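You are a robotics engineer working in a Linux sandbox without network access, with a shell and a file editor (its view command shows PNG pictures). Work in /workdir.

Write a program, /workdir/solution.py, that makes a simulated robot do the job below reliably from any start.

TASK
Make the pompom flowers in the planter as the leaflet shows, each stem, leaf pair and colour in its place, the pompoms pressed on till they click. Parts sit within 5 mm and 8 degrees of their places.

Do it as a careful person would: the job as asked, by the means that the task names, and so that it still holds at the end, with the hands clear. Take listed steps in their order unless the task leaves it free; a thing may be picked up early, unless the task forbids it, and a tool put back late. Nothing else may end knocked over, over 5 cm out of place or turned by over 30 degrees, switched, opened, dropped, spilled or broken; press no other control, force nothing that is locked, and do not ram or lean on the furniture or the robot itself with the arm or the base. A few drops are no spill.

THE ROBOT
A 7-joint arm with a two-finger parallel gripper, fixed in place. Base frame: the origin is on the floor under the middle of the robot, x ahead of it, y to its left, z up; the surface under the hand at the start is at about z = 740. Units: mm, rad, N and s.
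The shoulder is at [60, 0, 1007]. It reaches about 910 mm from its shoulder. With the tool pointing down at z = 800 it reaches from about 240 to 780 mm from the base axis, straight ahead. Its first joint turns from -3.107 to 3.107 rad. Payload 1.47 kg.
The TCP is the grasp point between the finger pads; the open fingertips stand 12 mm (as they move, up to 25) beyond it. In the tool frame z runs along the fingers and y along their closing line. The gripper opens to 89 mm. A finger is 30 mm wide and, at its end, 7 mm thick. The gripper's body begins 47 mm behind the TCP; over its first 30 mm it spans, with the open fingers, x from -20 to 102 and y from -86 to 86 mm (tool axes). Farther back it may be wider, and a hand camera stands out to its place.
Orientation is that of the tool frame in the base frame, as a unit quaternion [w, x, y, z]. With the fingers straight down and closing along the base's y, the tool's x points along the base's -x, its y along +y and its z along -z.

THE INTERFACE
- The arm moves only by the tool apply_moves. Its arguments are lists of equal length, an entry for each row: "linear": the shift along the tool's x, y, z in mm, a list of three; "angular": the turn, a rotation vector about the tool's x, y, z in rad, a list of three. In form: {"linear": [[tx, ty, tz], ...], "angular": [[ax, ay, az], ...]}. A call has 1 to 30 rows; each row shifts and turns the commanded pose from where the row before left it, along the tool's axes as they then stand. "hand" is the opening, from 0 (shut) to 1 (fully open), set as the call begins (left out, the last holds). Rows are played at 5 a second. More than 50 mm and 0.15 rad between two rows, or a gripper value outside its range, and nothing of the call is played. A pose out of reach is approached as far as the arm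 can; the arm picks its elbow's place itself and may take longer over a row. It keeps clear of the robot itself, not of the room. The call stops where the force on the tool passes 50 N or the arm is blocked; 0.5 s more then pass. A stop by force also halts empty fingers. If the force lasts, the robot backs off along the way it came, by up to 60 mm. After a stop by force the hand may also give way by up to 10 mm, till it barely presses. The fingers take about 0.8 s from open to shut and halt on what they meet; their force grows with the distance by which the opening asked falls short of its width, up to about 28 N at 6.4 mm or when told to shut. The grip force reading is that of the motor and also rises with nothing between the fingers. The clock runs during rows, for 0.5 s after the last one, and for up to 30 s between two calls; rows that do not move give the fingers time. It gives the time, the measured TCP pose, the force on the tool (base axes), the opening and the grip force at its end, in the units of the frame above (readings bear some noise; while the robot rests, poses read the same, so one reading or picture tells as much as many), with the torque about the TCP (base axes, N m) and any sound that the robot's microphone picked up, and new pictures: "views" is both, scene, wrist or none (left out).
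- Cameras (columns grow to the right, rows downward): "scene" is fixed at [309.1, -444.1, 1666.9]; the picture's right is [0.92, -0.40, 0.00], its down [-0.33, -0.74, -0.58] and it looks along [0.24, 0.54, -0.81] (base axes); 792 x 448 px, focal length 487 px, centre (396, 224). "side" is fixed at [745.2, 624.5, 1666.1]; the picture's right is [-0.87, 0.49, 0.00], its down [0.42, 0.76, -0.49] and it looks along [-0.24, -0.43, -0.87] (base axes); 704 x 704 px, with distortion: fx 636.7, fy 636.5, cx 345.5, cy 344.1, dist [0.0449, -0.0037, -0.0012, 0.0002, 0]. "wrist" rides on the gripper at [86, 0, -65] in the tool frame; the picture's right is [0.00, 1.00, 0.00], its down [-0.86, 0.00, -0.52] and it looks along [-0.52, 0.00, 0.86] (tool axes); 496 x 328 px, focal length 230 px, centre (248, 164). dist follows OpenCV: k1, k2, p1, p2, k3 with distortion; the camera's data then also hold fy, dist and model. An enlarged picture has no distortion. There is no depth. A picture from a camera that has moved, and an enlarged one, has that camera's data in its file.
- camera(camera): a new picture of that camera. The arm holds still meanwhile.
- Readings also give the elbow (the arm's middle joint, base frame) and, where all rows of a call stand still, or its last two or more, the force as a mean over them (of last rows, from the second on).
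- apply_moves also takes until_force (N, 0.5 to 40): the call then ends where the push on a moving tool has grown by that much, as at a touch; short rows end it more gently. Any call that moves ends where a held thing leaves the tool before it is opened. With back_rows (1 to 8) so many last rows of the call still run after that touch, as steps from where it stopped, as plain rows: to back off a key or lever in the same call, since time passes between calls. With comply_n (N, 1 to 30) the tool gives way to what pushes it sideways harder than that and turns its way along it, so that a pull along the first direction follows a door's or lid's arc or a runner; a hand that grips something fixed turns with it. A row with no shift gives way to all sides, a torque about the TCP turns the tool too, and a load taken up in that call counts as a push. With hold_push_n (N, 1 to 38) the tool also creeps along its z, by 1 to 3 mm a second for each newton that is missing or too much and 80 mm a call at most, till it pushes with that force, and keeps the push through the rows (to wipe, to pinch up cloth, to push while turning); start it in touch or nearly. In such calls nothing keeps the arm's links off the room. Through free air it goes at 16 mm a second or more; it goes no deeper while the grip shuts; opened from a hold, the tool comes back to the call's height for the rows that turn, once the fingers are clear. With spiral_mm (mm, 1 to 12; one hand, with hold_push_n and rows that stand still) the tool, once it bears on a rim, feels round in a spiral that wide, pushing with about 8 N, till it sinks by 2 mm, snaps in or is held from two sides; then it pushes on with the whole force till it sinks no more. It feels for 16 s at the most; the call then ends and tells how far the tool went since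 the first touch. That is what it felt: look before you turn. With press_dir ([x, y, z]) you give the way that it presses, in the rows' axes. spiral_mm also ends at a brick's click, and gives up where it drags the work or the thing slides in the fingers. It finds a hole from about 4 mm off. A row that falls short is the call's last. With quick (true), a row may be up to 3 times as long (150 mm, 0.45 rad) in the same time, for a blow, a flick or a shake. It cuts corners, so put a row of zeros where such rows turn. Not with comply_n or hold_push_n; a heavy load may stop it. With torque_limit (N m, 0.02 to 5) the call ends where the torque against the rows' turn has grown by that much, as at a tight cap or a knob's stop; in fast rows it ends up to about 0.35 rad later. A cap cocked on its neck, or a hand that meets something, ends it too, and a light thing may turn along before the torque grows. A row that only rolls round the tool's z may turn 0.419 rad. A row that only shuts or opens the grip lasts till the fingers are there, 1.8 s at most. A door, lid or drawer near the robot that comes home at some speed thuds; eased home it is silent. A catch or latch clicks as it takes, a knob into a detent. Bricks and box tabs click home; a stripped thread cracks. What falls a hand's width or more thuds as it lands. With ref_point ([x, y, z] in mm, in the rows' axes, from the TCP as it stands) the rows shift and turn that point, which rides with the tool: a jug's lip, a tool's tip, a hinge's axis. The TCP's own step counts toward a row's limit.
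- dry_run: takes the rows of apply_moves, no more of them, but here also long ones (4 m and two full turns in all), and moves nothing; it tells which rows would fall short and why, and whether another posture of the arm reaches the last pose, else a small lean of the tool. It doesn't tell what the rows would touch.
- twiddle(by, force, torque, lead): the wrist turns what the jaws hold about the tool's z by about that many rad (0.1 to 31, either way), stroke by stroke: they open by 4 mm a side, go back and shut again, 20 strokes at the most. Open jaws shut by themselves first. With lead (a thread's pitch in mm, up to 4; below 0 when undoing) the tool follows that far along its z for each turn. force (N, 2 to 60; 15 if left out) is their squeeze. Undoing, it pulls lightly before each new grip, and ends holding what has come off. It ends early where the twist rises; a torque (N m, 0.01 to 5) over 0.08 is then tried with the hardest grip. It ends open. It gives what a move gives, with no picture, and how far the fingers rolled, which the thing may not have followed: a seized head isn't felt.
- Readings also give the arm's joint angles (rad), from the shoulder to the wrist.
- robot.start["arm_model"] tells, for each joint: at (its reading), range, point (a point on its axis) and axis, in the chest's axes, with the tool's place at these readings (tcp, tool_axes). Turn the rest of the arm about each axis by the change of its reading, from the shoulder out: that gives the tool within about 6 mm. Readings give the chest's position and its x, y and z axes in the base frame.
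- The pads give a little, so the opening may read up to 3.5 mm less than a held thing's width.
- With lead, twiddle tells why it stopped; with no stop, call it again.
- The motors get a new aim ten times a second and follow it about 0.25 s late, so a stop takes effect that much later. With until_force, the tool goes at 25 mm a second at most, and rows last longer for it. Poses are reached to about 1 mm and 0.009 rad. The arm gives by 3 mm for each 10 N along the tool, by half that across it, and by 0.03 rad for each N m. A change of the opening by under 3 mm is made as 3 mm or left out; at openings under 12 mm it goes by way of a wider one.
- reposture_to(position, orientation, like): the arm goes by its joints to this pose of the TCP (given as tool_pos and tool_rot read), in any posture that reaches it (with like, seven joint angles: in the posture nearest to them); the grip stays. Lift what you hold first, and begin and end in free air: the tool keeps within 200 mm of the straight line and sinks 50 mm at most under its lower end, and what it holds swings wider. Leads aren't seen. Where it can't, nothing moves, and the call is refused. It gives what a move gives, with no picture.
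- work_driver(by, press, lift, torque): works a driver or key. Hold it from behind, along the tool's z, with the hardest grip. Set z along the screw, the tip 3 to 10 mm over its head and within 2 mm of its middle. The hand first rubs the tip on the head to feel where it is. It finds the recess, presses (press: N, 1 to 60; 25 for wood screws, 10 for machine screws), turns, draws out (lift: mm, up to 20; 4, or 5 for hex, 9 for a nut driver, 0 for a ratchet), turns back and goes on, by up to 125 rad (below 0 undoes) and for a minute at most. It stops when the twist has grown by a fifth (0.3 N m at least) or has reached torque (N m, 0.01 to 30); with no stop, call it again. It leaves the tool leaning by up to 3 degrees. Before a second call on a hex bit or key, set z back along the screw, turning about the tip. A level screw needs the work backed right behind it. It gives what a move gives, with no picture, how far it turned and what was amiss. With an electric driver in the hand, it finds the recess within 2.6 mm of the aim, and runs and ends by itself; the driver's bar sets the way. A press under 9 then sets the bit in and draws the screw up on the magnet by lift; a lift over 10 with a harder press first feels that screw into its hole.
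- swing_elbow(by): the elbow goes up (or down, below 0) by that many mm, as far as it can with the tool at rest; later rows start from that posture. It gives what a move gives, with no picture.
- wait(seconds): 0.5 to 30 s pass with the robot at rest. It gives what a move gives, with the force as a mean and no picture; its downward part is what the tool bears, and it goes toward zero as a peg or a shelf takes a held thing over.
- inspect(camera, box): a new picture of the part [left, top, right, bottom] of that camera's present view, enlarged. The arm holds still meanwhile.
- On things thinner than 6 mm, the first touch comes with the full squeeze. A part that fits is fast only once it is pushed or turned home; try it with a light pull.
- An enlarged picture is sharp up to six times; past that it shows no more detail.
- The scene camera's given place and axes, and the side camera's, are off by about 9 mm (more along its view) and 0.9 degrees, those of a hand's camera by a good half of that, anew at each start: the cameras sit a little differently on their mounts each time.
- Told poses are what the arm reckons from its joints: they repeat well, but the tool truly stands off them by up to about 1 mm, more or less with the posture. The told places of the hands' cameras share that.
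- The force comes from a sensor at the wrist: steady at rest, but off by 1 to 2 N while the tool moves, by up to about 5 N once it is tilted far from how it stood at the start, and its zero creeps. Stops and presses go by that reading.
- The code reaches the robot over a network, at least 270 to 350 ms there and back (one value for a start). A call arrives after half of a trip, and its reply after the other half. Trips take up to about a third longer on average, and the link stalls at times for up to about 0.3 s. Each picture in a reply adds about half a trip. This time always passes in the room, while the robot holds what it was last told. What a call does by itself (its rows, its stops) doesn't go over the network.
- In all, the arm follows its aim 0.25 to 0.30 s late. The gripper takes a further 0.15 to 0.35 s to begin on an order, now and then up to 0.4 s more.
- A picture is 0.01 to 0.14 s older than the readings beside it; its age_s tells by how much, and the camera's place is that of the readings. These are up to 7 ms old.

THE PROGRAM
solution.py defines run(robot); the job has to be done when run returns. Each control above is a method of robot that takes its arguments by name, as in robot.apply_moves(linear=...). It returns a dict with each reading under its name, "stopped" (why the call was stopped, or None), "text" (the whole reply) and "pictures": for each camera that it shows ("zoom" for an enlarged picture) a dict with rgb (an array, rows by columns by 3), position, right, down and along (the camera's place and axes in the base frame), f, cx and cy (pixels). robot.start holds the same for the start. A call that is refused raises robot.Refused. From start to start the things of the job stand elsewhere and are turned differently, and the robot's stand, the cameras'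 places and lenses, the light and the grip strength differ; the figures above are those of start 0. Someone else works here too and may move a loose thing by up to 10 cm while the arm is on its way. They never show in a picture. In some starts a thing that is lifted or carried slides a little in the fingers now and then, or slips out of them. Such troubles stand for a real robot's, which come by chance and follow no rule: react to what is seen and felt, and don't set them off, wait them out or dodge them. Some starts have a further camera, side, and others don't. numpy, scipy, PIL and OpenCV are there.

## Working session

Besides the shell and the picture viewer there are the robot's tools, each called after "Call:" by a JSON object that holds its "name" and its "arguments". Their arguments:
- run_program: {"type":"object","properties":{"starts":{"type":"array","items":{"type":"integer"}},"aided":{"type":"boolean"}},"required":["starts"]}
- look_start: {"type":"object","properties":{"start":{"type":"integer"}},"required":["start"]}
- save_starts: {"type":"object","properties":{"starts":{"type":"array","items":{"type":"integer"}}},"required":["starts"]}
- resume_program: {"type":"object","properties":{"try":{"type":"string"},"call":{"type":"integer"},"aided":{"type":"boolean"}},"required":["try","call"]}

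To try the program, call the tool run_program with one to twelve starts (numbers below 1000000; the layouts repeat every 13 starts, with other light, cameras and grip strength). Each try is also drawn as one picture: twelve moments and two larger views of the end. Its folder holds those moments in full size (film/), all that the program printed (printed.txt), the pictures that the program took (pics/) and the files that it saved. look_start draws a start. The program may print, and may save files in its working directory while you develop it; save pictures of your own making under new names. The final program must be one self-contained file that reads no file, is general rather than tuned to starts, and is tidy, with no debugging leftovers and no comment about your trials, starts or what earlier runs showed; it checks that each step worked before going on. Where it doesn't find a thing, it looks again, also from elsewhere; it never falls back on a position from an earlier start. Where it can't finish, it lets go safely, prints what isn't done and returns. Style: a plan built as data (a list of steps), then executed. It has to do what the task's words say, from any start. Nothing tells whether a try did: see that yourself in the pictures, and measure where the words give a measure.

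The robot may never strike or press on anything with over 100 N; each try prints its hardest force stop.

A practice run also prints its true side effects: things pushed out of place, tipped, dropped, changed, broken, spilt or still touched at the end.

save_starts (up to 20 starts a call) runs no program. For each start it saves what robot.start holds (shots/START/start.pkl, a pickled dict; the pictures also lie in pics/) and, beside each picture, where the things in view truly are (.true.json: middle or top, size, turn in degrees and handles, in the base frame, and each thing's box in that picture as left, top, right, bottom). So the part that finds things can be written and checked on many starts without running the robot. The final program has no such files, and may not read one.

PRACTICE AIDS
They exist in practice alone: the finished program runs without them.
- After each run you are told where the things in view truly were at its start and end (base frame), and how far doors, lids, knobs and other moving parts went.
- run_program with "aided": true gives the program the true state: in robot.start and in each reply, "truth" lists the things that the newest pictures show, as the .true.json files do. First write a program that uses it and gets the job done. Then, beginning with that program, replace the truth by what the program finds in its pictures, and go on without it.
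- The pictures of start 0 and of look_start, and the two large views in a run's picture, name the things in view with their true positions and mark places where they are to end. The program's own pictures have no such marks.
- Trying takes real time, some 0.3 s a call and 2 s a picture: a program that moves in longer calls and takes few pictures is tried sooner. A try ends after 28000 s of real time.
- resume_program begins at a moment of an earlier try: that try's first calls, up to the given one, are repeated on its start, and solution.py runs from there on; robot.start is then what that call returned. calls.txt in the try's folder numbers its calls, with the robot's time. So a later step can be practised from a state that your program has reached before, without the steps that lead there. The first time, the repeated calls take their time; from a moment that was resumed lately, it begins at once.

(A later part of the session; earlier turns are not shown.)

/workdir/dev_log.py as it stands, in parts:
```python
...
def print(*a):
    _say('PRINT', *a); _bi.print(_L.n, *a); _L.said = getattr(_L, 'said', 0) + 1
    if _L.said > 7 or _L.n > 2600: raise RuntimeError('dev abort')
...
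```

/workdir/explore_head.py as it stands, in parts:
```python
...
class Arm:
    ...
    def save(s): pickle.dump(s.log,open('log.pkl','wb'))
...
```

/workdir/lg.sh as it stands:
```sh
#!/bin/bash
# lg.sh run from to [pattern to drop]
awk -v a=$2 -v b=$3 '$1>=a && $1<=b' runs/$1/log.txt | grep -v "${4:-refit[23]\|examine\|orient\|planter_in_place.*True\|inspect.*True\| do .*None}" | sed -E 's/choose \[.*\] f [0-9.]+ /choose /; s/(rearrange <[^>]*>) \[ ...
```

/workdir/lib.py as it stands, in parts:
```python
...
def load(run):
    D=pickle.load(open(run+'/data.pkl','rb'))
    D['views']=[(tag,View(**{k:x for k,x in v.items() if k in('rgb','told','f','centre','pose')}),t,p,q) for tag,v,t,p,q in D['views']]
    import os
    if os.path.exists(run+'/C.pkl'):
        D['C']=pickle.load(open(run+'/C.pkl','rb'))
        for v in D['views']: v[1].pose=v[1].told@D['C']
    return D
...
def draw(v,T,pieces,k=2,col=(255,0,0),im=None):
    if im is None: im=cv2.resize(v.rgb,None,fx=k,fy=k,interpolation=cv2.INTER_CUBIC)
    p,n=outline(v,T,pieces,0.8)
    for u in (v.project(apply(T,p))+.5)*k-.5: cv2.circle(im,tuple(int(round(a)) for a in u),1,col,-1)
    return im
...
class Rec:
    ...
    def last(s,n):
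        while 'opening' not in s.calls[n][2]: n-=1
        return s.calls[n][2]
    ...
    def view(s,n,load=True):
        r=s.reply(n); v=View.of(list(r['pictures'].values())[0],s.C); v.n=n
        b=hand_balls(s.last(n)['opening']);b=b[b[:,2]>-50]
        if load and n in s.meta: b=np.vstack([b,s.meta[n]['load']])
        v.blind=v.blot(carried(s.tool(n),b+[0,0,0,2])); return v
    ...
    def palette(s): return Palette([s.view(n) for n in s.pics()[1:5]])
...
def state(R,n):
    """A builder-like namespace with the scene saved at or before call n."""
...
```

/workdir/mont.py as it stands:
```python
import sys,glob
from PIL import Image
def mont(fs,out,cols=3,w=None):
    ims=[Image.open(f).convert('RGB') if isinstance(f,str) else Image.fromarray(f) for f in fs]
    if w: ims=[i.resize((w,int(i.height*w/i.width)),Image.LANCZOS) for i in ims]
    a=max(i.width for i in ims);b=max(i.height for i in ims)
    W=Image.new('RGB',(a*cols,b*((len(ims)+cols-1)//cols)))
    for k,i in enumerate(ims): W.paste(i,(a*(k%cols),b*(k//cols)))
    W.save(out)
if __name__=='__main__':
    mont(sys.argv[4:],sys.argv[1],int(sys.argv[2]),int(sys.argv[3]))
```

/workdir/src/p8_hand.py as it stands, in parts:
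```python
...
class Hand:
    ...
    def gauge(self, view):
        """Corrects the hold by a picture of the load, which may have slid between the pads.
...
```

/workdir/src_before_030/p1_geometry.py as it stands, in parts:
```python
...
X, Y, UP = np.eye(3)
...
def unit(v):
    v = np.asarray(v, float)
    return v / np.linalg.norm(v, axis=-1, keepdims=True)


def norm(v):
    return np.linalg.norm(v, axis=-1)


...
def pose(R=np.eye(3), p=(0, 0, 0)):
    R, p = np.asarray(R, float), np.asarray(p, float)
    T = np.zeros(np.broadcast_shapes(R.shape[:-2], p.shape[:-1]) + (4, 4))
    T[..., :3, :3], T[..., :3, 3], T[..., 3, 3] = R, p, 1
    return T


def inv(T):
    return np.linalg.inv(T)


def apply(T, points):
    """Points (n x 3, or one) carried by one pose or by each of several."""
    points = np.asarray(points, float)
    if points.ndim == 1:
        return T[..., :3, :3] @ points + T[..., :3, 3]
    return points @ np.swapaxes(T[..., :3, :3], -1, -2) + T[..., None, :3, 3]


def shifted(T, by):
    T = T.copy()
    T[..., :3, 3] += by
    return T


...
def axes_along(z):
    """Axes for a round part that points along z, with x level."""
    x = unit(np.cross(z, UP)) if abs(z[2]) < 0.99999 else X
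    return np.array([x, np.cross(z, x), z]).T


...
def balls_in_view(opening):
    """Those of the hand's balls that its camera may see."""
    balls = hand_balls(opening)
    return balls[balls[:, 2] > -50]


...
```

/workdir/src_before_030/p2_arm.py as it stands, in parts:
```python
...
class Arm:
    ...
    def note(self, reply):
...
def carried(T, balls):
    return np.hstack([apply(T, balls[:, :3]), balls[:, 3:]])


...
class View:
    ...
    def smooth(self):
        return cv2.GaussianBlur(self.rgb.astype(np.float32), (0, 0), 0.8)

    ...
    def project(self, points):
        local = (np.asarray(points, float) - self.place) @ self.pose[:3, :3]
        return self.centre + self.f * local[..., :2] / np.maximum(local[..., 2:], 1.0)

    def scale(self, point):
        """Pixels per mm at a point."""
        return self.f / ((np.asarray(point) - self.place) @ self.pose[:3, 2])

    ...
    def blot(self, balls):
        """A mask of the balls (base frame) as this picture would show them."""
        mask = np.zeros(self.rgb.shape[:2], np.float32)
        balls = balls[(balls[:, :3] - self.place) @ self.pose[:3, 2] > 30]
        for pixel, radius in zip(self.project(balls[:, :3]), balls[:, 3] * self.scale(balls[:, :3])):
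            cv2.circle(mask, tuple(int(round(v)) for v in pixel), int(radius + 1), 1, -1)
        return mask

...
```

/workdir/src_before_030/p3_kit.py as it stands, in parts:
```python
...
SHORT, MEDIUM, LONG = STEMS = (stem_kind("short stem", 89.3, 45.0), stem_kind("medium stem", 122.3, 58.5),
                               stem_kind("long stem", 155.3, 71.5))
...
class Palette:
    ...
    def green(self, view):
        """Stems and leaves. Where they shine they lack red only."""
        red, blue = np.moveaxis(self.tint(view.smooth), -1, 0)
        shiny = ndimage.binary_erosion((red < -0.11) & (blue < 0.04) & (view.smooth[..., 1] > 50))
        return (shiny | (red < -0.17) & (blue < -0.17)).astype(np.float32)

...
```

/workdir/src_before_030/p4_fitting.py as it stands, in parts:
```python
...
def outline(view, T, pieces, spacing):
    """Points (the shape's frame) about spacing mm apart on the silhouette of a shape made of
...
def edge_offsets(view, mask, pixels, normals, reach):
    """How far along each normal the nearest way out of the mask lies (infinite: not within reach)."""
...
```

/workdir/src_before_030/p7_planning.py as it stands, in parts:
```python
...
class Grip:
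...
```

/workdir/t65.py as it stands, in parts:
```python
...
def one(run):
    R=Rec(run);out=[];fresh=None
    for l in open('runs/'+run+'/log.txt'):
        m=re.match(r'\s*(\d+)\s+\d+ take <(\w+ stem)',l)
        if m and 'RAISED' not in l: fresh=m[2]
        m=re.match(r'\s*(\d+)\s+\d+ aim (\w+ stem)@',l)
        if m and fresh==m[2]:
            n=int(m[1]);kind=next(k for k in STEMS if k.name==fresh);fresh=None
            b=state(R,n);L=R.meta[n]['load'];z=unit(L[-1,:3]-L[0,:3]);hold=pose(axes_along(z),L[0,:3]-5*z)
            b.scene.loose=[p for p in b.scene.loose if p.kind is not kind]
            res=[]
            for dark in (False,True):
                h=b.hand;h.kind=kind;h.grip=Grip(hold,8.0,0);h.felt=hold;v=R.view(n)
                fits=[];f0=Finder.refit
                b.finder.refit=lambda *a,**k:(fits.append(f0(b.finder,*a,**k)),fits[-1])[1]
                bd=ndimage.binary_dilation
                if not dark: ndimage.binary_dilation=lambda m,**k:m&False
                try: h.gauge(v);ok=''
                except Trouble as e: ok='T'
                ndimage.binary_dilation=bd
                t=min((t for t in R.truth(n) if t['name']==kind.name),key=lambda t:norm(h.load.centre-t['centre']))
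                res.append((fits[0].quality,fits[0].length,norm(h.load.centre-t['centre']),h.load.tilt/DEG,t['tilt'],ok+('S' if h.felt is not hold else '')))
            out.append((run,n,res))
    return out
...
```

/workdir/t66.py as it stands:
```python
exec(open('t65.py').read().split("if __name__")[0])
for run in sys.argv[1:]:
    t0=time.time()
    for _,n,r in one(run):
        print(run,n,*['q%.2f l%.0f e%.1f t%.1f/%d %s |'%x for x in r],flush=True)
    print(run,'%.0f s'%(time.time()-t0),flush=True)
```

```bash
cd /workdir && sed -i 's/b=state(R,n);L=/b=state(R,n);b.arm.note(R.last(n));L=/' t65.py
export OMP_NUM_THREADS=1 OPENBLAS_NUM_THREADS=1
(timeout 500 python t66.py 029_start159 029_start156 029_start157 029_start158 029_start160 029_start161 > /tmp/a.txt 2>&1 &) ; timeout 500 python t66.py 029_start162 029_start163 029_start164 029_start165 029_start167 029_start168 > /tmp/b.txt 2>&1; sleep 20; cat /tmp/a.txt /tmp/b.txt | cut -c1-150
```

```text
029_start159 77 q0.84 l54 e0.6 t0.4/0  | q0.84 l54 e0.6 t0.4/0  |
029_start159 120 q0.82 l112 e1.0 t1.2/1  | q0.81 l105 e1.0 t1.2/1  |
029_start159 242 q0.74 l100 e1.2 t0.8/0  | q0.73 l96 e1.2 t0.8/0  |
029_start159 375 q0.75 l154 e1.1 t0.5/0  | q0.74 l148 e1.1 t0.5/0  |
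029_start159 405 q0.56 l111 e9.4 t1.1/1 S | q0.56 l111 e12.2 t1.2/1 S |
029_start159 578 q0.58 l246 e10.4 t1.5/0 S | q0.70 l212 e1.0 t0.7/0  |
029_start159 757 q0.61 l230 e0.9 t0.7/0  | q0.70 l210 e1.0 t0.7/0  |
029_start159 23 s
029_start156 89 q0.96 l68 e0.8 t0.3/1  | q0.98 l63 e0.7 t0.4/1  |
029_start156 127 q0.96 l114 e0.7 t0.2/0  | q0.96 l102 e0.7 t0.2/0  |
029_start156 157 q0.97 l110 e1.2 t0.3/0  | q0.98 l98 e1.1 t0.3/0  |
029_start156 194 q0.95 l160 e0.6 t0.4/0  | q0.95 l153 e0.6 t0.5/0  |
029_start156 224 q0.76 l135 e1.1 t0.5/0  | q0.91 l120 e1.1 t0.5/0  |
029_start156 1 s
029_start157 83 q0.95 l69 e1.3 t0.4/0  | q0.99 l57 e1.3 t0.3/0  |
029_start157 119 q0.97 l111 e1.6 t0.4/0  | q0.98 l100 e1.6 t0.4/0  |
029_start157 149 q0.94 l116 e1.1 t0.3/0  | q0.96 l96 e1.1 t0.3/0  |
029_start157 185 q0.96 l156 e0.9 t0.3/1  | q0.98 l147 e0.9 t0.3/1  |
029_start157 215 q0.73 l148 e1.6 t0.6/1  | q0.92 l108 e1.7 t0.6/1  |
029_start157 1 s
029_start158 107 q0.71 l90 e0.9 t0.7/0  | q0.86 l68 e0.9 t0.7/0  |
029_start158 165 q0.71 l130 e0.8 t0.4/0  | q0.83 l106 e0.7 t0.4/0  |
029_start158 209 q0.71 l124 e0.4 t0.6/0  | q0.85 l111 e0.4 t0.6/0  |
029_start158 277 q0.69 l171 e0.7 t0.5/0  | q0.80 l156 e0.7 t0.5/0  |
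029_start158 320 q0.73 l140 e0.4 t0.5/0  | q0.69 l132 e0.4 t0.5/0  |
029_start158 2 s
029_start160 89 q0.95 l60 e0.5 t0.2/1  | q0.95 l56 e0.5 t0.2/1  |
029_start160 126 q0.93 l102 e0.8 t0.4/1  | q0.93 l98 e0.8 t0.4/1  |
029_start160 157 q0.91 l108 e0.9 t0.3/0  | q0.91 l108 e0.9 t0.3/0  |
029_start160 193 q0.91 l156 e0.7 t0.6/1  | q0.91 l148 e0.7 t0.6/1  |
029_start160 223 q0.91 l150 e0.7 t0.3/0  | q0.90 l150 e0.7 t0.3/0  |
029_start160 1 s
029_start162 83 q0.95 l56 e0.5 t0.5/0  | q0.95 l56 e0.5 t0.5/0  |
029_start162 120 q0.93 l99 e0.6 t0.5/0  | q0.93 l99 e0.6 t0.5/0  |
029_start162 150 q0.92 l102 e0.9 t0.4/0  | q0.92 l98 e0.9 t0.4/0  |
029_start162 186 q0.87 l144 e0.6 t0.3/0  | q0.87 l144 e0.6 t0.3/0  |
029_start162 216 q0.74 l120 e0.9 t0.2/0  | q0.82 l104 e0.8 t0.2/0  |
029_start162 1 s
029_start163 85 q0.99 l63 e1.3 t0.6/0  | q0.99 l54 e1.3 t0.6/0  |
029_start163 121 q0.94 l108 e0.9 t0.2/0  | q0.94 l96 e0.9 t0.2/0  |
029_start163 151 q0.96 l116 e1.5 t0.3/0  | q0.96 l104 e1.5 t0.3/0  |
029_start163 187 q0.96 l112 e1.6 t0.2/0  | q0.96 l96 e1.6 t0.2/0  |
029_start163 217 q0.81 l105 e1.6 t0.1/0  | q0.89 l81 e1.4 t0.1/0  |
029_start163 1 s
029_start164 89 q0.91 l72 e1.0 t0.1/1  | q0.93 l64 e1.0 t0.1/1  |
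029_start164 125 q0.85 l117 e1.3 t0.2/0  | q0.94 l108 e1.3 t0.2/0  |
029_start164 155 q0.96 l116 e0.5 t0.3/0  | q0.96 l108 e0.5 t0.3/0  |
029_start164 191 q0.89 l160 e1.0 t0.4/0  | q0.90 l158 e1.0 t0.4/0  |
029_start164 221 q0.82 l129 e1.1 t0.5/0  | q0.81 l126 e1.1 t0.5/0  |
029_start164 1 s
029_start165 84 q0.95 l50 e1.3 t0.3/1  | q0.95 l50 e1.3 t0.3/1  |
029_start165 120 q0.94 l87 e1.3 t0.2/1  | q0.94 l84 e1.3 t0.2/1  |
029_start165 150 q0.90 l88 e0.9 t0.8/0  | q0.89 l87 e0.8 t0.8/0  |
029_start165 186 q0.88 l132 e0.9 t0.4/1  | q0.88 l132 e0.9 t0.4/1  |
029_start165 216 q0.82 l129 e1.0 t0.3/0  | q0.82 l129 e1.0 t0.3/0  |
029_start165 1 s
029_start167 83 q0.80 l75 e1.1 t1.1/1  | q0.97 l57 e1.0 t1.0/1  |
029_start167 120 q0.87 l135 e1.6 t0.5/1  | q0.90 l111 e1.4 t0.4/1  |
029_start167 150 q0.91 l130 e1.5 t0.6/1  | q0.92 l110 e1.4 t0.6/1  |
029_start167 186 q0.85 l132 e0.8 t0.6/1  | q0.85 l116 e0.7 t0.6/1  |
029_start167 216 q0.75 l118 e1.2 t0.2/0  | q0.91 l84 e1.1 t0.1/0  |
029_start167 2 s
029_start168 78 q0.98 l58 e0.2 t0.5/0  | q0.98 l58 e0.2 t0.5/0  |
029_start168 114 q0.91 l116 e1.3 t0.3/0  | q0.95 l100 e1.3 t0.3/0  |
029_start168 144 q0.83 l106 e0.3 t0.3/0  | q0.83 l104 e0.3 t0.3/0  |
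029_start168 180 q0.90 l154 e0.9 t0.2/0  | q0.90 l153 e0.9 t0.2/0  |
029_start168 210 q0.86 l170 e0.7 t0.2/0  | q0.89 l153 e0.7 t0.2/0  |
029_start168 1 s
```

```bash
cd /workdir && cat > t67.py <<'E'
exec(open('lib.py').read())
R=Rec('029_start159');n=405
b=state(R,n);b.arm.note(R.last(n));kind=LONG
L=R.meta[n]['load'];z=unit(L[-1,:3]-L[0,:3]);hold=pose(axes_along(z),L[0,:3]-5*z)
v=R.view(n);g=b.finder.palette.green(v)
im=np.clip((v.rgb/255.)**0.6*255,0,255).astype(np.uint8);v2=replace(v,rgb=im)
a=draw(v2,b.arm.pose@hold,kind.pieces,2)
sh=ndimage.binary_dilation(v.smooth.max(-1)<28,iterations=5)
m=np.dstack([sh*120,g*255,v.blot(carried(b.arm.pose, balls_in_view(b.arm.opening) + [0, 0, 0, 1]))*200]).astype(np.uint8)
c=draw(replace(v,rgb=m),b.arm.pose@hold,kind.pieces,2)
Image.fromarray(np.vstack([a,c])).save('v/a.png')
E
python t67.py; ./lg.sh 029_start159 395 440 | cut -c1-220; sed -n 1,106p src/p4_fitting.py
```

```text
 400 849 take <long stem [716.8 353.1 823.7] tilt 0.1 err[ -1.2 1.1 -51.3] tilt 0> <grip w8 o25 cost 2.3 at [-22.8 0. 145.1] axis [ 17. -0. -98.]> -> None (from 389)
 405 860 refit1 share 0.72 len 111 q 0.56 moved [-0.3 -0.2 -0.1] turned [-0. 0.3 0. ] <long stem [628.8 61.2 922.4] tilt 0.2 err[-0.2 0.2 0.4] tilt 1>
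 405 860 SLID [-5.8 -0.5 10. ] <long stem [623.8 60.9 911.7] tilt 1.5 err[ -5.2 -0.1 -10.3] tilt 1>
 405 860 aim long stem@1 V405 -> [[628.5 60.9 790. ] [0. 0. 1.]] (from 405)
 407 869 refit1 share 0.98 len 158 q 0.81 moved [-0.3 0.3 0.1] turned [ 0.1 0.1 -0. ] <long stem [628.2 61.4 922.9] tilt 0.2 err[ -5.8 0.4 -11.1] tilt 1>
 407 869 aim long stem@1 V407 -> [[628.5 61. 790. ] [0. 0. 1.]] (from 407)
 411 878 ! [634.7 61.4 936.3] F [1.0, -0.3, 0.2] op 8.1 touch
 412 880 ! [635. 61.5 935.9] F [0.7, -0.3, -0.3] op 8.1 touch
 412 880 lower [628.5 61. 790. ] [0. 0. 1.] 24.00 -> [10.82 True] (from 407)
 416 886 refit1 share 0.85 len 122 q 0.73 moved [ 0. -0.4 -0.2] turned [0. 0. 0.] <long stem [628.8 60.9 933. ] tilt 0.4 err[-4.2 -0.1 -0. ] tilt 3>
 416 886 aim long stem@1 V416 -> [[628.4 60.8 790. ] [0. 0. 1.]] (from 416)
 420 896 ! [633.9 61.3 923.8] F [0.8, -0.5, -0.3] op 8.1 touch
 421 897 ! [634.2 61.2 923.7] F [0.3, -0.3, 0.1] op 8.1 touch
 421 897 lower [628.4 60.8 790. ] [0. 0. 1.] 24.00 -> [12.90 True] (from 416)
 425 903 refit1 share 0.65 len 99 q 0.48 moved [-0.1 0.2 -0.2] turned [-0. 0. -0.] <long stem [629.2 61.5 919.8] tilt 0.3 err[-4.8 0.5 11.8] tilt 3>
 425 903 SLID [-7.5 -0.2 21.4] <long stem [625.7 61.1 897.6] tilt 0.2 err[ -8.3 0.1 -10.4] tilt 3>
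 425 903 aim long stem@1 V425 -> [[628.6 60.8 790. ] [0. 0. 1.]] (from 425)
 429 919 ! [639.5 61.8 935.8] F [0.8, -0.3, 0.4] op 8.1 touch
 430 921 ! [639.4 62.2 935.7] F [0.8, -0.3, 0.3] op 8.1 touch
 430 921 lower [630.1 61. 790. ] [0. 0. 1.] 24.00 -> [10.98 True] (from 425)
 434 927 refit1 share 0.83 len 112 q 0.72 moved [-0.4 -0.2 -0.1] turned [-0.1 0.4 0. ] <long stem [628.2 61.3 933.5] tilt 0.4 err[-6.8 -0.7 -0.5] tilt 5>
 434 927 aim long stem@1 V434 -> [[628.6 60.7 790. ] [0. 0. 1.]] (from 434)
 438 936 ! [635.7 62.3 926. ] F [0.6, -0.5, 0.4] op 8.1 touch
 439 938 ! [636.2 61.8 925.9] F [-0.1, -0.6, 0.8] op 8.1 touch
 439 938 lower [627. 60.5 790. ] [0. 0. 1.] 24.00 -> [10.30 True] (from 434)


# ---------------------------------------------------------------- fitting shapes to pictures

def outline(view, T, pieces, spacing):
    """Points (the shape's frame) about spacing mm apart on the silhouette of a shape made of
    convex pieces, and the silhouette's outward normals in the picture."""
    hulls = []
    for piece in pieces:
        pixels = view.project(apply(T, piece))
        order = cv2.convexHull(pixels.astype(np.float32), returnPoints=False)[:, 0]
        edges = np.roll(pixels[order], -1, 0) - pixels[order]
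        lengths = norm(edges) + 1e-9
        hulls.append((piece[order], pixels[order], lengths, edges[:, ::-1] * [1, -1] / lengths[:, None]))
    step = spacing * np.clip(view.scale(apply(T, pieces[0].mean(0))), 0.1, 30)
    points, normals = [], []
    for i, (corners, _, lengths, outward) in enumerate(hulls):
        ends = np.cumsum(lengths)
        marks = np.arange(step / 2, ends[-1], step)
        k = np.searchsorted(ends, marks)
        share = 1 - (ends[k] - marks) / lengths[k]
        spots = corners[k] + share[:, None] * (corners[(k + 1) % len(corners)] - corners[k])
        pixels = view.project(apply(T, spots))
        free = np.ones(len(spots), bool)
        for j, (_, rim, _, rim_normals) in enumerate(hulls):
            if j != i:
                free &= (pixels @ rim_normals.T - np.sum(rim * rim_normals, 1)).max(1) > 0.1 * step
        points.append(spots[free])
        normals.append(outward[k][free])
    return np.vstack(points), np.vstack(normals)


def edge_offsets(view, mask, pixels, normals, reach):
    """How far along each normal the nearest way out of the mask lies (infinite: not within reach)."""
    steps = np.arange(-int(reach) - 1, int(reach) + 2.0)
    inside = sample(mask, pixels[:, None] + steps[:, None] * normals[:, None]) > 0.5
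    middles = steps[:-1] + 0.5
    away = np.where(inside[:, :-1] & ~inside[:, 1:], np.abs(middles), np.inf)
    rough = middles[away.argmin(1)]
    fine = np.arange(-2.5, 3.0, 0.5)
    colours = sample(view.smooth, pixels[:, None] + (rough[:, None] + fine)[..., None] * normals[:, None])
    change = np.maximum(0, np.einsum("nkc,nc->nk", np.diff(colours, axis=1), colours[:, -1] - colours[:, 0]))
    weights = change ** 2 + 1e-9
    offsets = rough + weights @ (fine[:-1] + 0.25) / weights.sum(1)
    return np.where(np.isfinite(away.min(1)), offsets, np.inf)


@dataclass
class Fit:
    pose: np.ndarray
    misses: np.ndarray  # for each point of the outline in view, its distance to an edge, in bands
    sides: np.ndarray   # and which of four ways the outline faces there
    length: float       # of the outline in view

    @property
    def share(self):
        """How much of the outline in view lies on an edge."""
        return np.sum(self.misses < 1.5) / max(len(self.misses), 20)

    @property
    def evidence(self):
        """The length of outline that speaks for the fit, less what speaks against it."""
        return (self.share - 0.45) * self.length

    @property
    def quality(self):
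        """Like the share, but a close fit counts for more, and a short side as much as a long one."""
        weights = 1 / (np.bincount(self.sides)[self.sides] + 3)
        return weights @ (1 / (1 + self.misses ** 2)) / max(weights.sum(), 1)


def fit_shape(sights, pieces, T, reach=6.0, trust=(20, 20, 20, 1, 1, 1), spacing=1.5, band=0.5, rounds=12,
              frame=None, blockers=()):
    """Moves a shape from the pose T till its outline lies on the masks' edges.

    sights: (view, mask) pairs. An edge is first sought within reach, in the end within band.
    trust: how far T may be off along and about the axes of frame (the base's, at the shape's middle).
    Outline that blockers hide is left out."""
    if frame is None:
        frame = pose(p=apply(T, np.vstack(pieces)).mean(0))
    first, moved, stiffness = inv(frame) @ T, np.eye(4), np.diag(np.asarray(trust, float) ** -2)
    for round_no in range(rounds + 1):
        T, width = frame @ moved @ first, max(band, reach * 0.65 ** round_no)
        rows, misses, sides = [np.zeros((0, 6))], [np.zeros(0)], [np.zeros(0, int)]
        for view, mask in sights:
            points, normals = outline(view, T, pieces, spacing)
            points = apply(T, points)
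            shown = view.shows(points, 2) & ~view.hidden(points, blockers)
            points, normals = points[shown], normals[shown]
            if not len(points):
                continue
            pixels, scale = view.project(points), view.scale(points)
            flat = np.sum(normals * (pixels - view.centre), 1, keepdims=True) / view.f
            outward = np.hstack([normals, -flat]) @ view.pose[:3, :3].T @ frame[:3, :3]
            levers = apply(inv(frame), points) - moved[:3, 3]
            rows.append(np.hstack([outward, np.cross(levers, outward)]))
            misses.append(edge_offsets(view, mask, pixels, normals, 2 * width * scale.mean() + 1) / scale)
            sides.append(np.round(azimuth(normals) / (90 * DEG)).astype(int) % 4)
        miss = np.concatenate(misses)
        if round_no == rounds:
            return Fit(T, np.abs(miss) / band, np.concatenate(sides), len(miss) * spacing)
        J, miss = np.vstack(rows)[np.isfinite(miss)], miss[np.isfinite(miss)]
        weights = spacing / 3 / width ** 2 / (1 + (2 * miss / width) ** 2)
        pull = stiffness @ np.r_[moved[:3, 3], rotvec(moved[:3, :3])]
        step = np.linalg.solve(J.T @ (J * weights[:, None]) + stiffness, J.T @ (weights * miss) - pull)
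        moved = nudged(moved, step)
```

View /workdir/v/a.png

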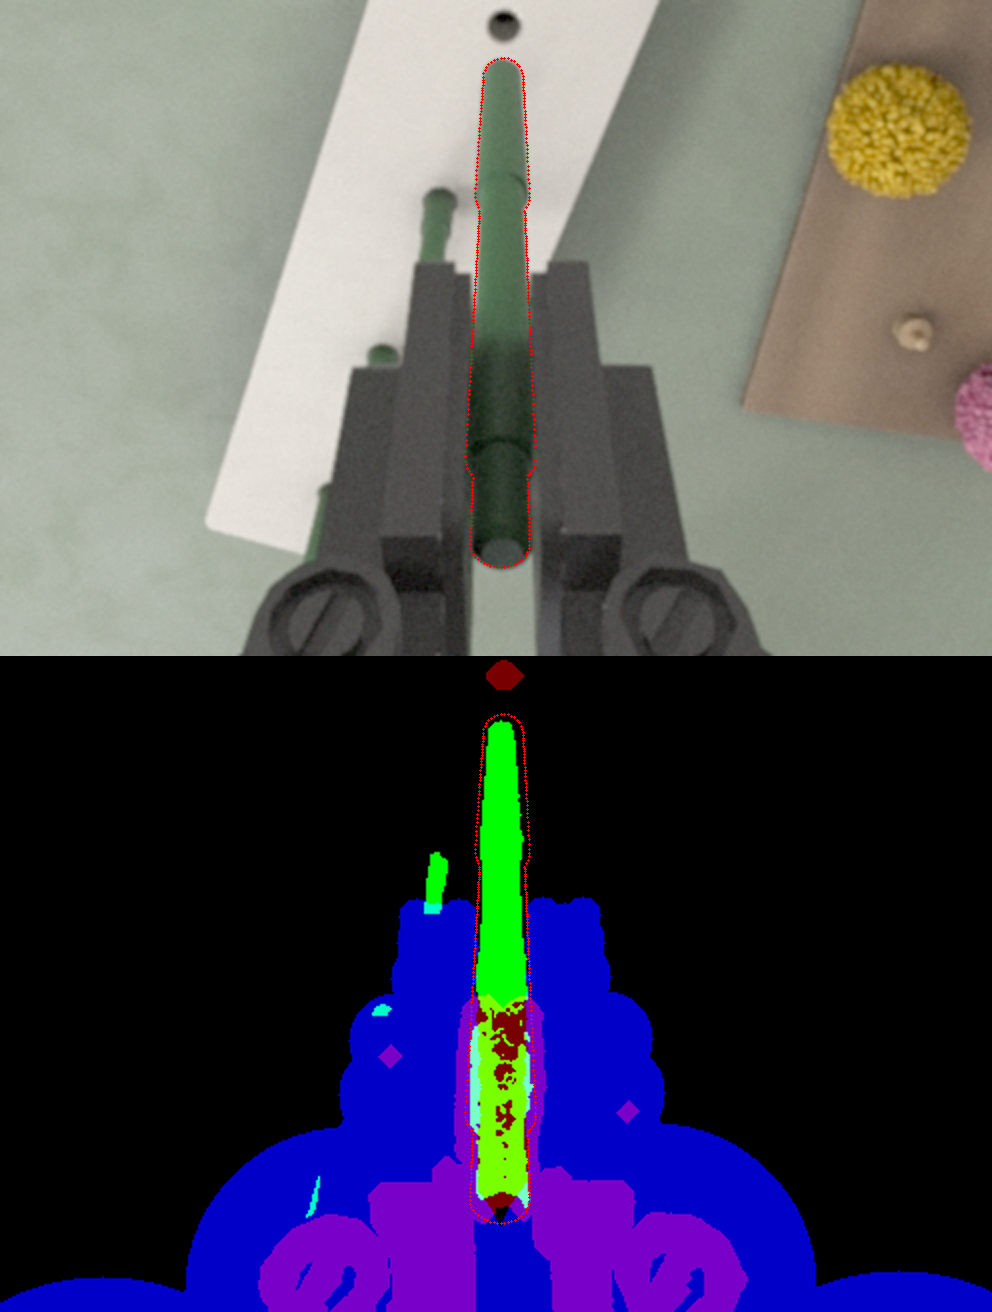

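```bash
cd /workdir && cat >> t67.py <<'E'
T=b.arm.pose@hold
p,nn=outline(v,T,kind.pieces,3);P=apply(T,p);sc=v.scale(P);px=v.project(P)
o=edge_offsets(v,g,px,nn,4)
for a,c,s,x,q in zip(p,o,sc,px,nn):
    if a[2]<75: print(a.round(0),'%.1f px %.2f mm'%(c,c/s),x.round(0),q.round(1))
print(v.rgb[60,240:265]);print(g[60,240:265])
E
python t67.py | head -90; grep -n "smooth" src/p2_arm.py | head; grep -n "def fit_part" -A22 src/p5_finding.py
```

```text
[-5.  1. 72.] -1.7 px -0.60 mm [264. 101.] [0.9 0.4]
[ 5.  2. 72.] -0.1 px -0.05 mm [238. 102.] [-0.9  0.4]
[ 5.  0. 68.] -0.9 px -0.34 mm [237.  94.] [-1.  -0.1]
[ 5.  0. 61.] -0.3 px -0.12 mm [238.  86.] [-1.  -0.1]
[ 5.  0. 53.] -0.8 px -0.33 mm [238.  78.] [-1.  -0.1]
[ 5.  0. 45.] -0.9 px -0.38 mm [239.  71.] [-1.  -0.1]
[ 5.  0. 37.] -0.8 px -0.34 mm [239.  64.] [-1.  -0.1]
[ 5.  0. 29.] -0.8 px -0.37 mm [240.  58.] [-1.  -0.1]
[ 5.  0. 21.] -0.8 px -0.35 mm [240.  52.] [-1.  -0.1]
[ 5.  0. 13.] -0.3 px -0.13 mm [241.  46.] [-1.  -0.1]
[5. 0. 5.] -0.8 px -0.40 mm [241.  41.] [-1.  -0.1]
[ 5. -2.  1.] -0.2 px -0.11 mm [242.  35.] [-0.9 -0.4]
[ 3. -4.  1.] -0.8 px -0.41 mm [246.  30.] [-0.6 -0.8]
[-1. -5.  1.] -1.6 px -0.78 mm [252.  29.] [ 0.1 -1. ]
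[-3. -3.  1.] -1.7 px -0.86 mm [258.  31.] [ 0.8 -0.6]
[-5. -0.  1.] -2.7 px -1.32 mm [261.  37.] [ 1.  -0.2]
[-5.  0.  8.] -1.8 px -0.86 mm [261.  42.] [ 1.  -0.1]
[-5.  0. 16.] -2.5 px -1.18 mm [262.  48.] [ 1.  -0.1]
[-5.  0. 24.] -2.6 px -1.19 mm [262.  53.] [ 1.  -0.1]
[-5.  0. 32.] -1.8 px -0.77 mm [262.  59.] [ 1.  -0.1]
[-5.  0. 40.] -2.5 px -1.03 mm [263.  66.] [ 1.  -0.1]
[-5.  0. 48.] -1.8 px -0.72 mm [263.  73.] [ 1.  -0.1]
[-5.  0. 56.] -1.6 px -0.63 mm [263.  80.] [ 1.  -0.1]
[-5.  0. 64.] -1.9 px -0.72 mm [264.  88.] [ 1.  -0.1]
[-5.  0. 71.] -1.5 px -0.54 mm [264.  97.] [ 1.  -0.1]
[[113 123 102]
 [ 77  95  71]
 [ 62  86  59]
 [ 59  85  56]
 [ 57  83  55]
 [ 51  78  52]
 [ 51  76  50]
 [ 50  74  50]
 [ 49  72  47]
 [ 49  71  47]
 [ 47  69  45]
 [ 48  69  46]
 [ 49  70  49]
 [ 49  71  49]
 [ 49  70  47]
 [ 50  70  47]
 [ 49  69  47]
 [ 49  68  47]
 [ 51  70  48]
 [ 56  72  53]
 [ 65  76  60]
 [ 96 101  86]
 [144 143 130]
 [176 170 158]
 [185 180 168]]
[0. 0. 1. 1. 1. 1. 1. 1. 1. 1. 1. 1. 1. 1. 1. 1. 1. 1. 1. 0. 0. 0. 0. 0. 0.]
215:    def smooth(self):
180:def fit_part(part, views, palette, reach, trust=(20, 20, 20, 1, 1, 1), **options):
181-    """Fits a part's outline to the views, beginning at its pose. A pompom's outline is fuzzy and
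182-    shows no turn; that of a lying stem is blurred by its shine."""
183-    if part.kind in POMPOMS:
184-        masks, trust = map(palette.vivid, views), (*trust[:3], 1e-5, 1e-5, 1e-5)
185-        options.update(spacing=2.5, band=1.2)
186-    else:
187-        masks = map(palette.green, views)
188-        options.update(band=1.2 if part.kind in STEMS and part.tilt > 30 * DEG else 0.5)
189-    return fit_shape(list(zip(views, masks)), part.kind.pieces, part.pose, reach, trust, **options)
190-
191-
192-def disc(view, centre, radius):
193-    return view.blot(np.array([[*centre, radius]])) > 0
194-
195-
196-def spot_pompoms(view, palette, height):
197-    """Kind and rough middle of each pompom in one picture, were it at about that height."""
198-    vivid = palette.vivid(view)
199-    if view.blind is not None:
200-        vivid = vivid * (view.blind < 0.5)
201-    whole = ndimage.binary_fill_holes(ndimage.binary_closing(np.pad(vivid, 3), iterations=2))[3:-3, 3:-3]
202-    depth = ndimage.distance_transform_edt(np.pad(whole, 1))[1:-1, 1:-1]
```

```bash
cd /workdir && for f in runs/02[3-9]_*/log.txt; do grep -B1 SLID $f | grep -v '^--' | sed "s#^#$(basename $(dirname $f)) #" | tr -s ' ' | sed 's/moved.*turned \[[^]]*\]//' | cut -c1-190; done
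```

```text
027_start141 1569 3601 refit1 share 0.00 len 58 q 0.00  <red pompom [502.8 11.2 981.3] tilt 0.1 err[ -1.2 -0.8 -33.7] tilt 33>
027_start141 1569 3601 SLID [-22.8 -0.1 -14. ] <red pompom [482.4 1.3 995.5] tilt 0.1 err[-21.6 -10.7 -19.5] tilt 33>
028_start142 924 2890 refit1 share 0.09 len 85 q 0.09  <orange pompom [693.4 -22. 948.9] tilt 0.2 err[ 0.4 1. -5.1] tilt 0>
028_start142 924 2890 SLID [-0.1 0.2 -5.2] <orange pompom [692.6 -22.6 953.7] tilt 0.2 err[-0.4 0.4 -0.3] tilt 0>
029_start158 1064 2720 refit1 share 0.05 len 55 q 0.05  <orange pompom [587.1 -91.8 948.3] tilt 0.3 err[-0.9 0.2 -6.7] tilt 1>
029_start158 1064 2720 SLID [-0.7 0.9 -5.7] <orange pompom [587.9 -93.1 953.8] tilt 0.3 err[-0.1 -1.1 -1.2] tilt 1>
029_start159 405 860 refit1 share 0.72 len 111 q 0.56  <long stem [628.8 61.2 922.4] tilt 0.2 err[-0.2 0.2 0.4] tilt 1>
029_start159 405 860 SLID [-5.8 -0.5 10. ] <long stem [623.8 60.9 911.7] tilt 1.5 err[ -5.2 -0.1 -10.3] tilt 1>
029_start159 425 903 refit1 share 0.65 len 99 q 0.48  <long stem [629.2 61.5 919.8] tilt 0.3 err[-4.8 0.5 11.8] tilt 3>
029_start159 425 903 SLID [-7.5 -0.2 21.4] <long stem [625.7 61.1 897.6] tilt 0.2 err[ -8.3 0.1 -10.4] tilt 3>
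029_start159 443 943 refit1 share 0.70 len 104 q 0.49  <long stem [629.1 61.2 918.2] tilt 0.4 err[-6.9 0.2 9.2] tilt 4>
029_start159 443 943 SLID [-4.8 -0.3 16.9] <long stem [628.4 61.1 900.9] tilt 1.0 err[-7.6 0.1 -8.1] tilt 4>
029_start159 461 982 refit1 share 0.74 len 92 q 0.50  <long stem [628. 61.7 931.9] tilt 0.4 err[-6. -0.3 8.9] tilt 5>
029_start159 461 982 SLID [-6.4 -0.1 16. ] <long stem [627.1 61.6 915. ] tilt 1.7 err[-6.9 -0.4 -8. ] tilt 5>
029_start159 578 1285 refit1 share 0.81 len 246 q 0.58  <long stem [627. 61.9 907.5] tilt 0.8 err[-1. -0.1 0.5] tilt 0>
029_start159 578 1285 SLID [-2.5 -0.4 8.9] <long stem [621.4 67.5 901.1] tilt 1.5 err[-6.6 5.5 -5.9] tilt 0>
029_start159 586 1312 refit1 share 0.78 len 258 q 0.59  <long stem [628.1 60.8 913.5] tilt 0.3 err[-5.9 6.8 -0.5] tilt 1>
029_start159 586 1312 SLID [3.2 0.8 5.4] <long stem [628.4 60.4 907.4] tilt 0.3 err[-5.6 6.4 -6.6] tilt 1>
029_start159 605 1353 refit1 share 0.84 len 243 q 0.56  <long stem [629. 61. 908.] tilt 0.3 err[-6. 8. -0.] tilt 0>
029_start159 605 1353 SLID [4.7 0.3 4.4] <long stem [629.7 60. 901.9] tilt 0.6 err[-5.3 7. -6.1] tilt 0>
029_start159 632 1406 refit1 share 0.83 len 254 q 0.60  <long stem [629. 61. 907.3] tilt 0.2 err[-6. 8. -0.7] tilt 0>
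029_start159 632 1406 SLID [5.3 0.3 4.1] <long stem [629.8 59.9 901.2] tilt 0.8 err[-5.2 6.9 -6.8] tilt 0>
029_start159 1239 2998 refit1 share 0.00 len 75 q 0.00  <orange pompom [688.7 47.9 948.2] tilt 0.1 err[ -5.3 3.9 -32.8] tilt 17>
029_start159 1239 2998 SLID [ -9.6 -0. -19.6] <orange pompom [681.1 53.7 967.8] tilt 0.1 err[-12.9 9.7 -13.2] tilt 17>
029_start159 1577 3916 refit1 share 0.00 len 52 q 0.00  <red pompom [628.3 61.3 981.1] tilt 0.3 err[ -0.7 -0.7 -32.9] tilt 19>
029_start159 1577 3916 SLID [-12.1 -0.4 -23. ] <red pompom [ 616.5 59.2 1004.1] tilt 0.3 err[-12.5 -2.8 -9.9] tilt 19>
```

```bash
cd /workdir && cat > t68.py <<'E'
exec(open('lib.py').read())
import re
_fs=fit_shape;BAND=[0.5]
def fit_shape(*a,**k):
    if k.get('band')==0.5: k['band']=BAND[0]
    return _fs(*a,**k)
def one(run):
    R=Rec(run);fresh=None
    for l in open('runs/'+run+'/log.txt'):
        m=re.match(r'\s*(\d+)\s+\d+ take <(\w+ stem)',l)
        if m and 'RAISED' not in l: fresh=m[2]
        m=re.match(r'\s*(\d+)\s+\d+ aim (\w+ stem)@',l)
        if m and fresh==m[2]:
            n=int(m[1]);kind=next(k for k in STEMS if k.name==fresh);fresh=None
            b=state(R,n);b.arm.note(R.last(n));L=R.meta[n]['load'];z=unit(L[-1,:3]-L[0,:3]);hold=pose(axes_along(z),L[0,:3]-5*z)
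            b.scene.loose=[p for p in b.scene.loose if p.kind is not kind];v=R.view(n)
            foot=(b.arm.pose@hold)[:3,3];s=''
            for slide in (0,4,9):
                for band in (0.5,0.8):
                    BAND[0]=band
                    h0=inv(b.arm.pose)@shifted(b.arm.pose@hold,slide*UP)
                    h=b.hand;h.kind=kind;h.grip=Grip(h0,8.0,0);h.felt=h0
                    try: h.gauge(v);ok=' '
                    except Trouble as e: ok='T'
                    e=h.load.pose[:3,3]-foot
                    s+=' %4.1f/%5.1f%s%s'%(norm(e[:2]),e[2],ok,'S' if h.felt is not h0 else ' ')
                s+='|'
            print(run[-3:],'%4d'%n,kind.name[:4],s,flush=True)
for run in sys.argv[1:]: one(run)
E
export OMP_NUM_THREADS=1 OPENBLAS_NUM_THREADS=1
(timeout 550 python t68.py 029_start159 029_start156 029_start157 029_start160  > /tmp/a.txt 2>&1 &) ; timeout 550 python t68.py 029_start158 029_start162 029_start163 029_start164 029_start165 029_start167 > /tmp/b.txt 2>&1; sleep 20; cat /tmp/a.txt /tmp/b.txt | cut -c1-150
```

```text
159   77 shor   1.0/ -0.1    1.0/  0.0  |  1.0/  3.7    1.0/  3.8  |  7.0/-10.6 S  0.0/  8.9  |
159  120 medi   1.7/ -0.3    1.6/ -0.1  |  0.8/  3.7    0.7/  3.8  |  4.5/ -6.7 S  0.8/  8.8  |
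159  242 medi   2.1/ -0.2    2.1/ -0.1  |  0.5/  3.8    0.4/  3.8  |  7.1/-11.5 S  0.7/  8.8  |
159  375 long   1.1/ -0.2    1.2/ -0.2  |  6.2/-13.3 S  1.1/  3.8  |  6.2/-13.3 S  0.4/  8.8  |
159  405 long   4.2/-11.6 S  1.0/ -0.1  |  4.4/-12.4 S  0.1/  3.9  |  4.4/-12.4 S  0.4/  8.9  |
159  578 long   1.7/ -0.1    1.6/ -0.1  |  9.4/-10.1 S  0.8/  3.5  |  9.4/-10.1 S  8.9/ -9.6 S|
159  757 long   1.5/ -0.2    1.5/ -0.1  |  7.4/ -7.9 S  0.5/  3.6  |  7.4/ -7.9 S  5.8/ -5.8 S|
156   89 shor   0.3/ -0.1    0.4/ -0.1  |  2.3/  3.6    2.1/  3.7  |  0.5/  8.9    0.6/  8.9  |
156  127 medi   0.2/ -0.3    0.2/ -0.1  |  1.7/  3.6    1.7/  3.7  |  0.7/  8.7    1.7/  8.8  |
156  157 medi   0.3/ -0.1    0.3/ -0.1  |  1.8/  3.7    1.8/  3.8  |  0.7/  8.8    1.7/  8.8  |
156  194 long   0.4/ -0.2    0.4/ -0.1  |  1.4/  3.7    1.4/  3.8  |  2.2/  8.6    2.9/  8.7  |
156  224 long   0.1/ -0.1    0.2/ -0.1  |  1.3/  3.7    1.2/  3.8  |  2.5/  8.7    2.6/  8.8  |
157   83 shor   0.5/  0.1    0.5/  0.0  |  2.0/  3.7    1.9/  3.7  |  1.1/  8.9    0.9/  8.9  |
157  119 medi   0.5/ -0.1    0.5/ -0.1  |  2.2/  3.8    2.1/  3.8  |  2.7/  8.7    2.9/  8.8  |
157  149 medi   0.6/ -0.1    0.6/ -0.0  |  1.1/  3.7    1.1/  3.8  |  2.1/  8.6    2.9/  8.7  |
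157  185 long   0.4/  0.0    0.4/ -0.0  |  1.5/  3.8    1.5/  3.8  |  3.3/  8.7    3.2/  8.8  |
157  215 long   0.9/ -0.1    0.9/ -0.0  |  0.7/  3.8    0.6/  3.9  |  2.0/  8.8    1.9/  8.8  |
160   89 shor   0.5/ -0.1    0.5/ -0.0  |  1.5/  3.7    1.5/  3.7  |  0.2/  8.9    0.2/  8.9  |
158  107 shor   0.9/ -0.2    0.8/ -0.0  |  1.5/  3.6    1.4/  3.7  |  0.7/  8.9    0.5/  8.9  |
158  165 medi   1.1/ -0.3    1.1/ -0.1  |  0.7/  3.7    0.6/  3.8  |  3.6/ -6.0 S  0.3/  8.8  |
158  209 medi   0.9/ -0.3    0.9/ -0.2  |  1.0/  3.7    1.0/  3.7  |  3.8/ -6.6 S  0.7/  8.9  |
158  277 long   1.3/ -0.3    1.3/ -0.2  |  0.6/  3.7    0.4/  3.8  |  4.2/ -8.0 S  1.3/  8.7  |
158  320 long   1.4/ -0.4    1.3/ -0.3  |  0.7/  3.8    0.4/  3.8  |  3.1/ -6.5 S  0.9/  8.8  |
162   83 shor   0.6/ -0.1    0.6/ -0.0  |  1.6/  3.6    1.5/  3.7  |  0.4/  8.9    0.4/  8.9  |
162  120 medi   0.6/ -0.3    0.6/ -0.2  |  1.5/  3.6    1.4/  3.7  |  2.0/ -3.9 S  1.8/  8.7  |
162  150 medi   0.9/ -0.3    0.8/ -0.1  |  1.0/  3.6    1.0/  3.8  |  3.2/ -5.6 S  1.5/  8.8  |
162  186 long   0.4/ -0.3    0.4/ -0.2  |  1.5/  3.7    1.5/  3.8  |  0.8/  8.8    0.8/  8.8  |
162  216 long   0.8/ -0.2    0.9/ -0.1  |  0.6/  3.8    0.6/  3.8  |  2.0/  8.8    1.9/  8.8  |
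163   85 shor   0.6/ -0.1    0.6/ -0.1  |  2.5/  3.6    2.3/  3.7  |  0.7/  8.9    0.7/  8.9  |
163  121 medi   0.3/ -0.2    0.3/ -0.1  |  1.8/  3.6    1.8/  3.7  |  0.8/ -1.9 S  1.2/  8.8  |
163  151 medi   0.4/ -0.2    0.4/ -0.1  |  1.8/  3.6    1.8/  3.7  |  0.8/  8.8    2.0/  8.7  |
163  187 long   1.1/ -0.1    1.1/ -0.1  |  2.3/  3.8    2.3/  3.9  |  3.6/  8.7    4.0/  8.8  |
163  217 long   0.7/ -0.1    0.7/ -0.1  |  1.6/  3.8    1.6/  3.9  |  2.8/  8.8    2.9/  8.9  |
164   89 shor   0.5/ -0.2    0.5/ -0.1  |  2.1/  3.6    2.0/  3.6  |  0.6/  8.9    0.7/  8.9  |
164  125 medi   0.6/ -0.2    0.6/ -0.1  |  1.1/  3.7    1.1/  3.8  |  0.4/  8.8    1.5/  8.8  |
164  155 medi   0.3/ -0.2    0.3/ -0.1  |  1.6/  3.6    1.7/  3.7  |  0.8/  8.7    1.4/  8.8  |
164  191 long   1.0/ -0.2    1.1/ -0.1  |  0.7/  3.7    0.7/  3.8  |  0.5/  8.7    1.9/  8.7  |
164  221 long   0.7/  0.1    0.8/  0.0  |  0.6/  3.8    0.7/  3.8  |  1.8/  8.7    1.8/  8.8  |
165   84 shor   0.2/ -0.1    0.2/ -0.0  |  1.7/  3.7    1.7/  3.8  |  0.3/  8.9    0.5/  8.9  |
165  120 medi   0.4/ -0.2    0.4/ -0.1  |  1.5/  3.6    1.4/  3.7  |  0.9/  8.9    0.9/  8.9  |
165  150 medi   1.2/ -0.2    1.2/ -0.1  |  0.5/  3.7    0.5/  3.8  |  2.7/ -4.1 S  0.9/  8.8  |
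165  186 long   0.4/ -0.3    0.4/ -0.2  |  1.6/  3.7    1.6/  3.8  |  0.9/ -3.2 S  1.2/  8.8  |
165  216 long   0.4/ -0.3    0.4/ -0.2  |  1.0/  3.7    1.0/  3.8  |  3.9/-10.7 S  0.4/  8.8  |
167   83 shor   0.8/  0.0    0.8/  0.0  |  1.3/  3.7    1.3/  3.8  |  0.5/  8.8    0.6/  8.9  |
167  120 medi   0.7/ -0.2    0.7/ -0.1  |  1.5/  3.7    1.5/  3.8  |  1.4/ -2.3 S  1.1/  8.8  |
167  150 medi   1.3/ -0.1    1.3/ -0.0  |  1.0/  3.7    1.0/  3.8  |  2.4/ -2.8 S  1.7/  8.8  |
167  186 long   1.3/ -0.2    1.3/ -0.1  |  0.7/  3.7    0.7/  3.8  |  2.2/  8.7    2.1/  8.8  |
167  216 long   1.0/ -0.1    1.1/ -0.1  |  0.7/  3.8    0.7/  3.9  |  1.9/  8.8    1.8/  8.9  |
```

```bash
cd /workdir && cat > t69.py <<'E'
import re,glob,os
from collections import Counter
C=Counter()
for f in sorted(glob.glob('runs/0[12]*/log.txt')):
    kind=None;last=''
    for l in open(f):
        m=re.search(r' aim (.*?)@',l)
        if m: kind=m[1]
        if 'refit1' in l and 'err' in l and kind_ok if False else False: pass
        if 'refit1' in l: 
            m=re.search(r'<(.*?) \[.*?err(\[.*?\]) tilt (\d+)',l)
            if m and float(re.search(r'\[ *\S+ +\S+ +(\S+?) *\] tilt',l[l.index('<'):])[1])>860: last=(m[1],m[2],m[3])
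        m=re.search(r'lower .*\] ([\d.]+) -> \[(\S+) (\w+)\]',l)
        if m and kind and 'stem' in kind:
            d=float(m[2]);C[round(d)]+=1
            if d<21.5: print(f[5:-8],l.split()[0],kind,d,m[3],last)
print(sorted(C.items()))
E
python t69.py | cut -c1-170
```

```text
026_start135 356 long stem 21.12 True ('long stem', '[-0.2  0.9 -0.3]', '1')
026_start138 372 short stem 19.8 True ('short stem', '[ 0.2 -2.5  0.3]', '1')
027_start142 205 short stem 19.9 True ('short stem', '[-0.7  1.   0.2]', '1')
027_start143 369 medium stem 18.35 True ('medium stem', '[ 2.2 -0.6  1.2]', '2')
027_start143 538 long stem 19.69 True ('long stem', '[2.6 0.7 0.1]', '2')
029_start159 412 long stem 10.82 True ('long stem', '[ -5.8   0.4 -11.1]', '1')
029_start159 421 long stem 12.9 True ('long stem', '[-4.2 -0.1 -0. ]', '3')
029_start159 430 long stem 10.98 True ('long stem', '[-4.8  0.5 11.8]', '3')
029_start159 439 long stem 10.3 True ('long stem', '[-6.8 -0.7 -0.5]', '5')
029_start159 448 long stem 8.61 True ('long stem', '[-6.9  0.2  9.2]', '4')
029_start159 457 long stem 9.93 True ('long stem', '[-6.6 -0.8 -0.4]', '5')
029_start159 468 long stem 8.21 True ('long stem', '[-6.8 -0.4 -8.2]', '3')
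029_start159 477 long stem 13.6 True ('long stem', '[-6.5  0.4 -0.3]', '4')
029_start159 583 long stem 6.36 True ('long stem', '[-1.  -0.1  0.5]', '0')
029_start159 591 long stem 6.78 True ('long stem', '[-5.9  6.8 -0.5]', '1')
029_start159 601 long stem 0.62 True ('long stem', '[-5.9  7.  -0.5]', '1')
029_start159 610 long stem 6.72 True ('long stem', '[-6.  8. -0.]', '0')
029_start159 619 long stem 0.75 True ('long stem', '[-6.1  6.6 -0.5]', '1')
029_start159 628 long stem 0.87 True ('long stem', '[-5.5  7.8 -1. ]', '1')
029_start159 637 long stem 7.23 True ('long stem', '[-6.   8.  -0.7]', '0')
029_start159 646 long stem 0.35 True ('long stem', '[-5.6  6.9 -0.5]', '1')
[(0, 1), (1, 3), (6, 1), (7, 3), (8, 1), (9, 1), (10, 2), (11, 2), (13, 1), (14, 1), (18, 1), (20, 3), (21, 1), (22, 2), (23, 14), (24, 168), (25, 30), (28, 3)]
```

```bash
cd /workdir; cat > t70.py <<'E'
import re,glob,os
import numpy as np
for f in sorted(glob.glob('runs/0[12]*/log.txt')):
    L=open(f).read().splitlines()
    for i,l in enumerate(L):
        if 'refit1' in l and ' q ' in l and 'leaf' in l and i+1<len(L):
            nxt=' '.join(L[i+1:i+4])
            m=re.search(r'share ([\d.]+) len (\d+) q ([\d.]+) moved (\[.*?\]).*<leaf pair \[ *\S+ +\S+ +(\S+?) *\].*err(\[.*?\])',l)
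            if m and float(m[5])>880 and (float(m[3])<0.68 or np.abs(np.array(m[6][1:-1].split(),float)).max()>3): print(f[5:-8],l.split()[0],m.groups(), 'SLID' in L[i+1])
E
python t70.py | cut -c1-170 | tail -40
```

```text
026_start131 913 ('0.95', '58', '0.64', '[ 1.1 -0.4  0.8]', '953.4', '[-0.7 -2.1  1.4]') False
027_start147 823 ('0.67', '63', '0.61', '[-0.7 -0.8  0.7]', '973.', '[ 1.5 -0.7  1. ]') False
029_start165 559 ('0.37', '45', '0.39', '[-0.5 -0.3  0. ]', '971.4', '[ 0.   0.4 -0.6]') False
```

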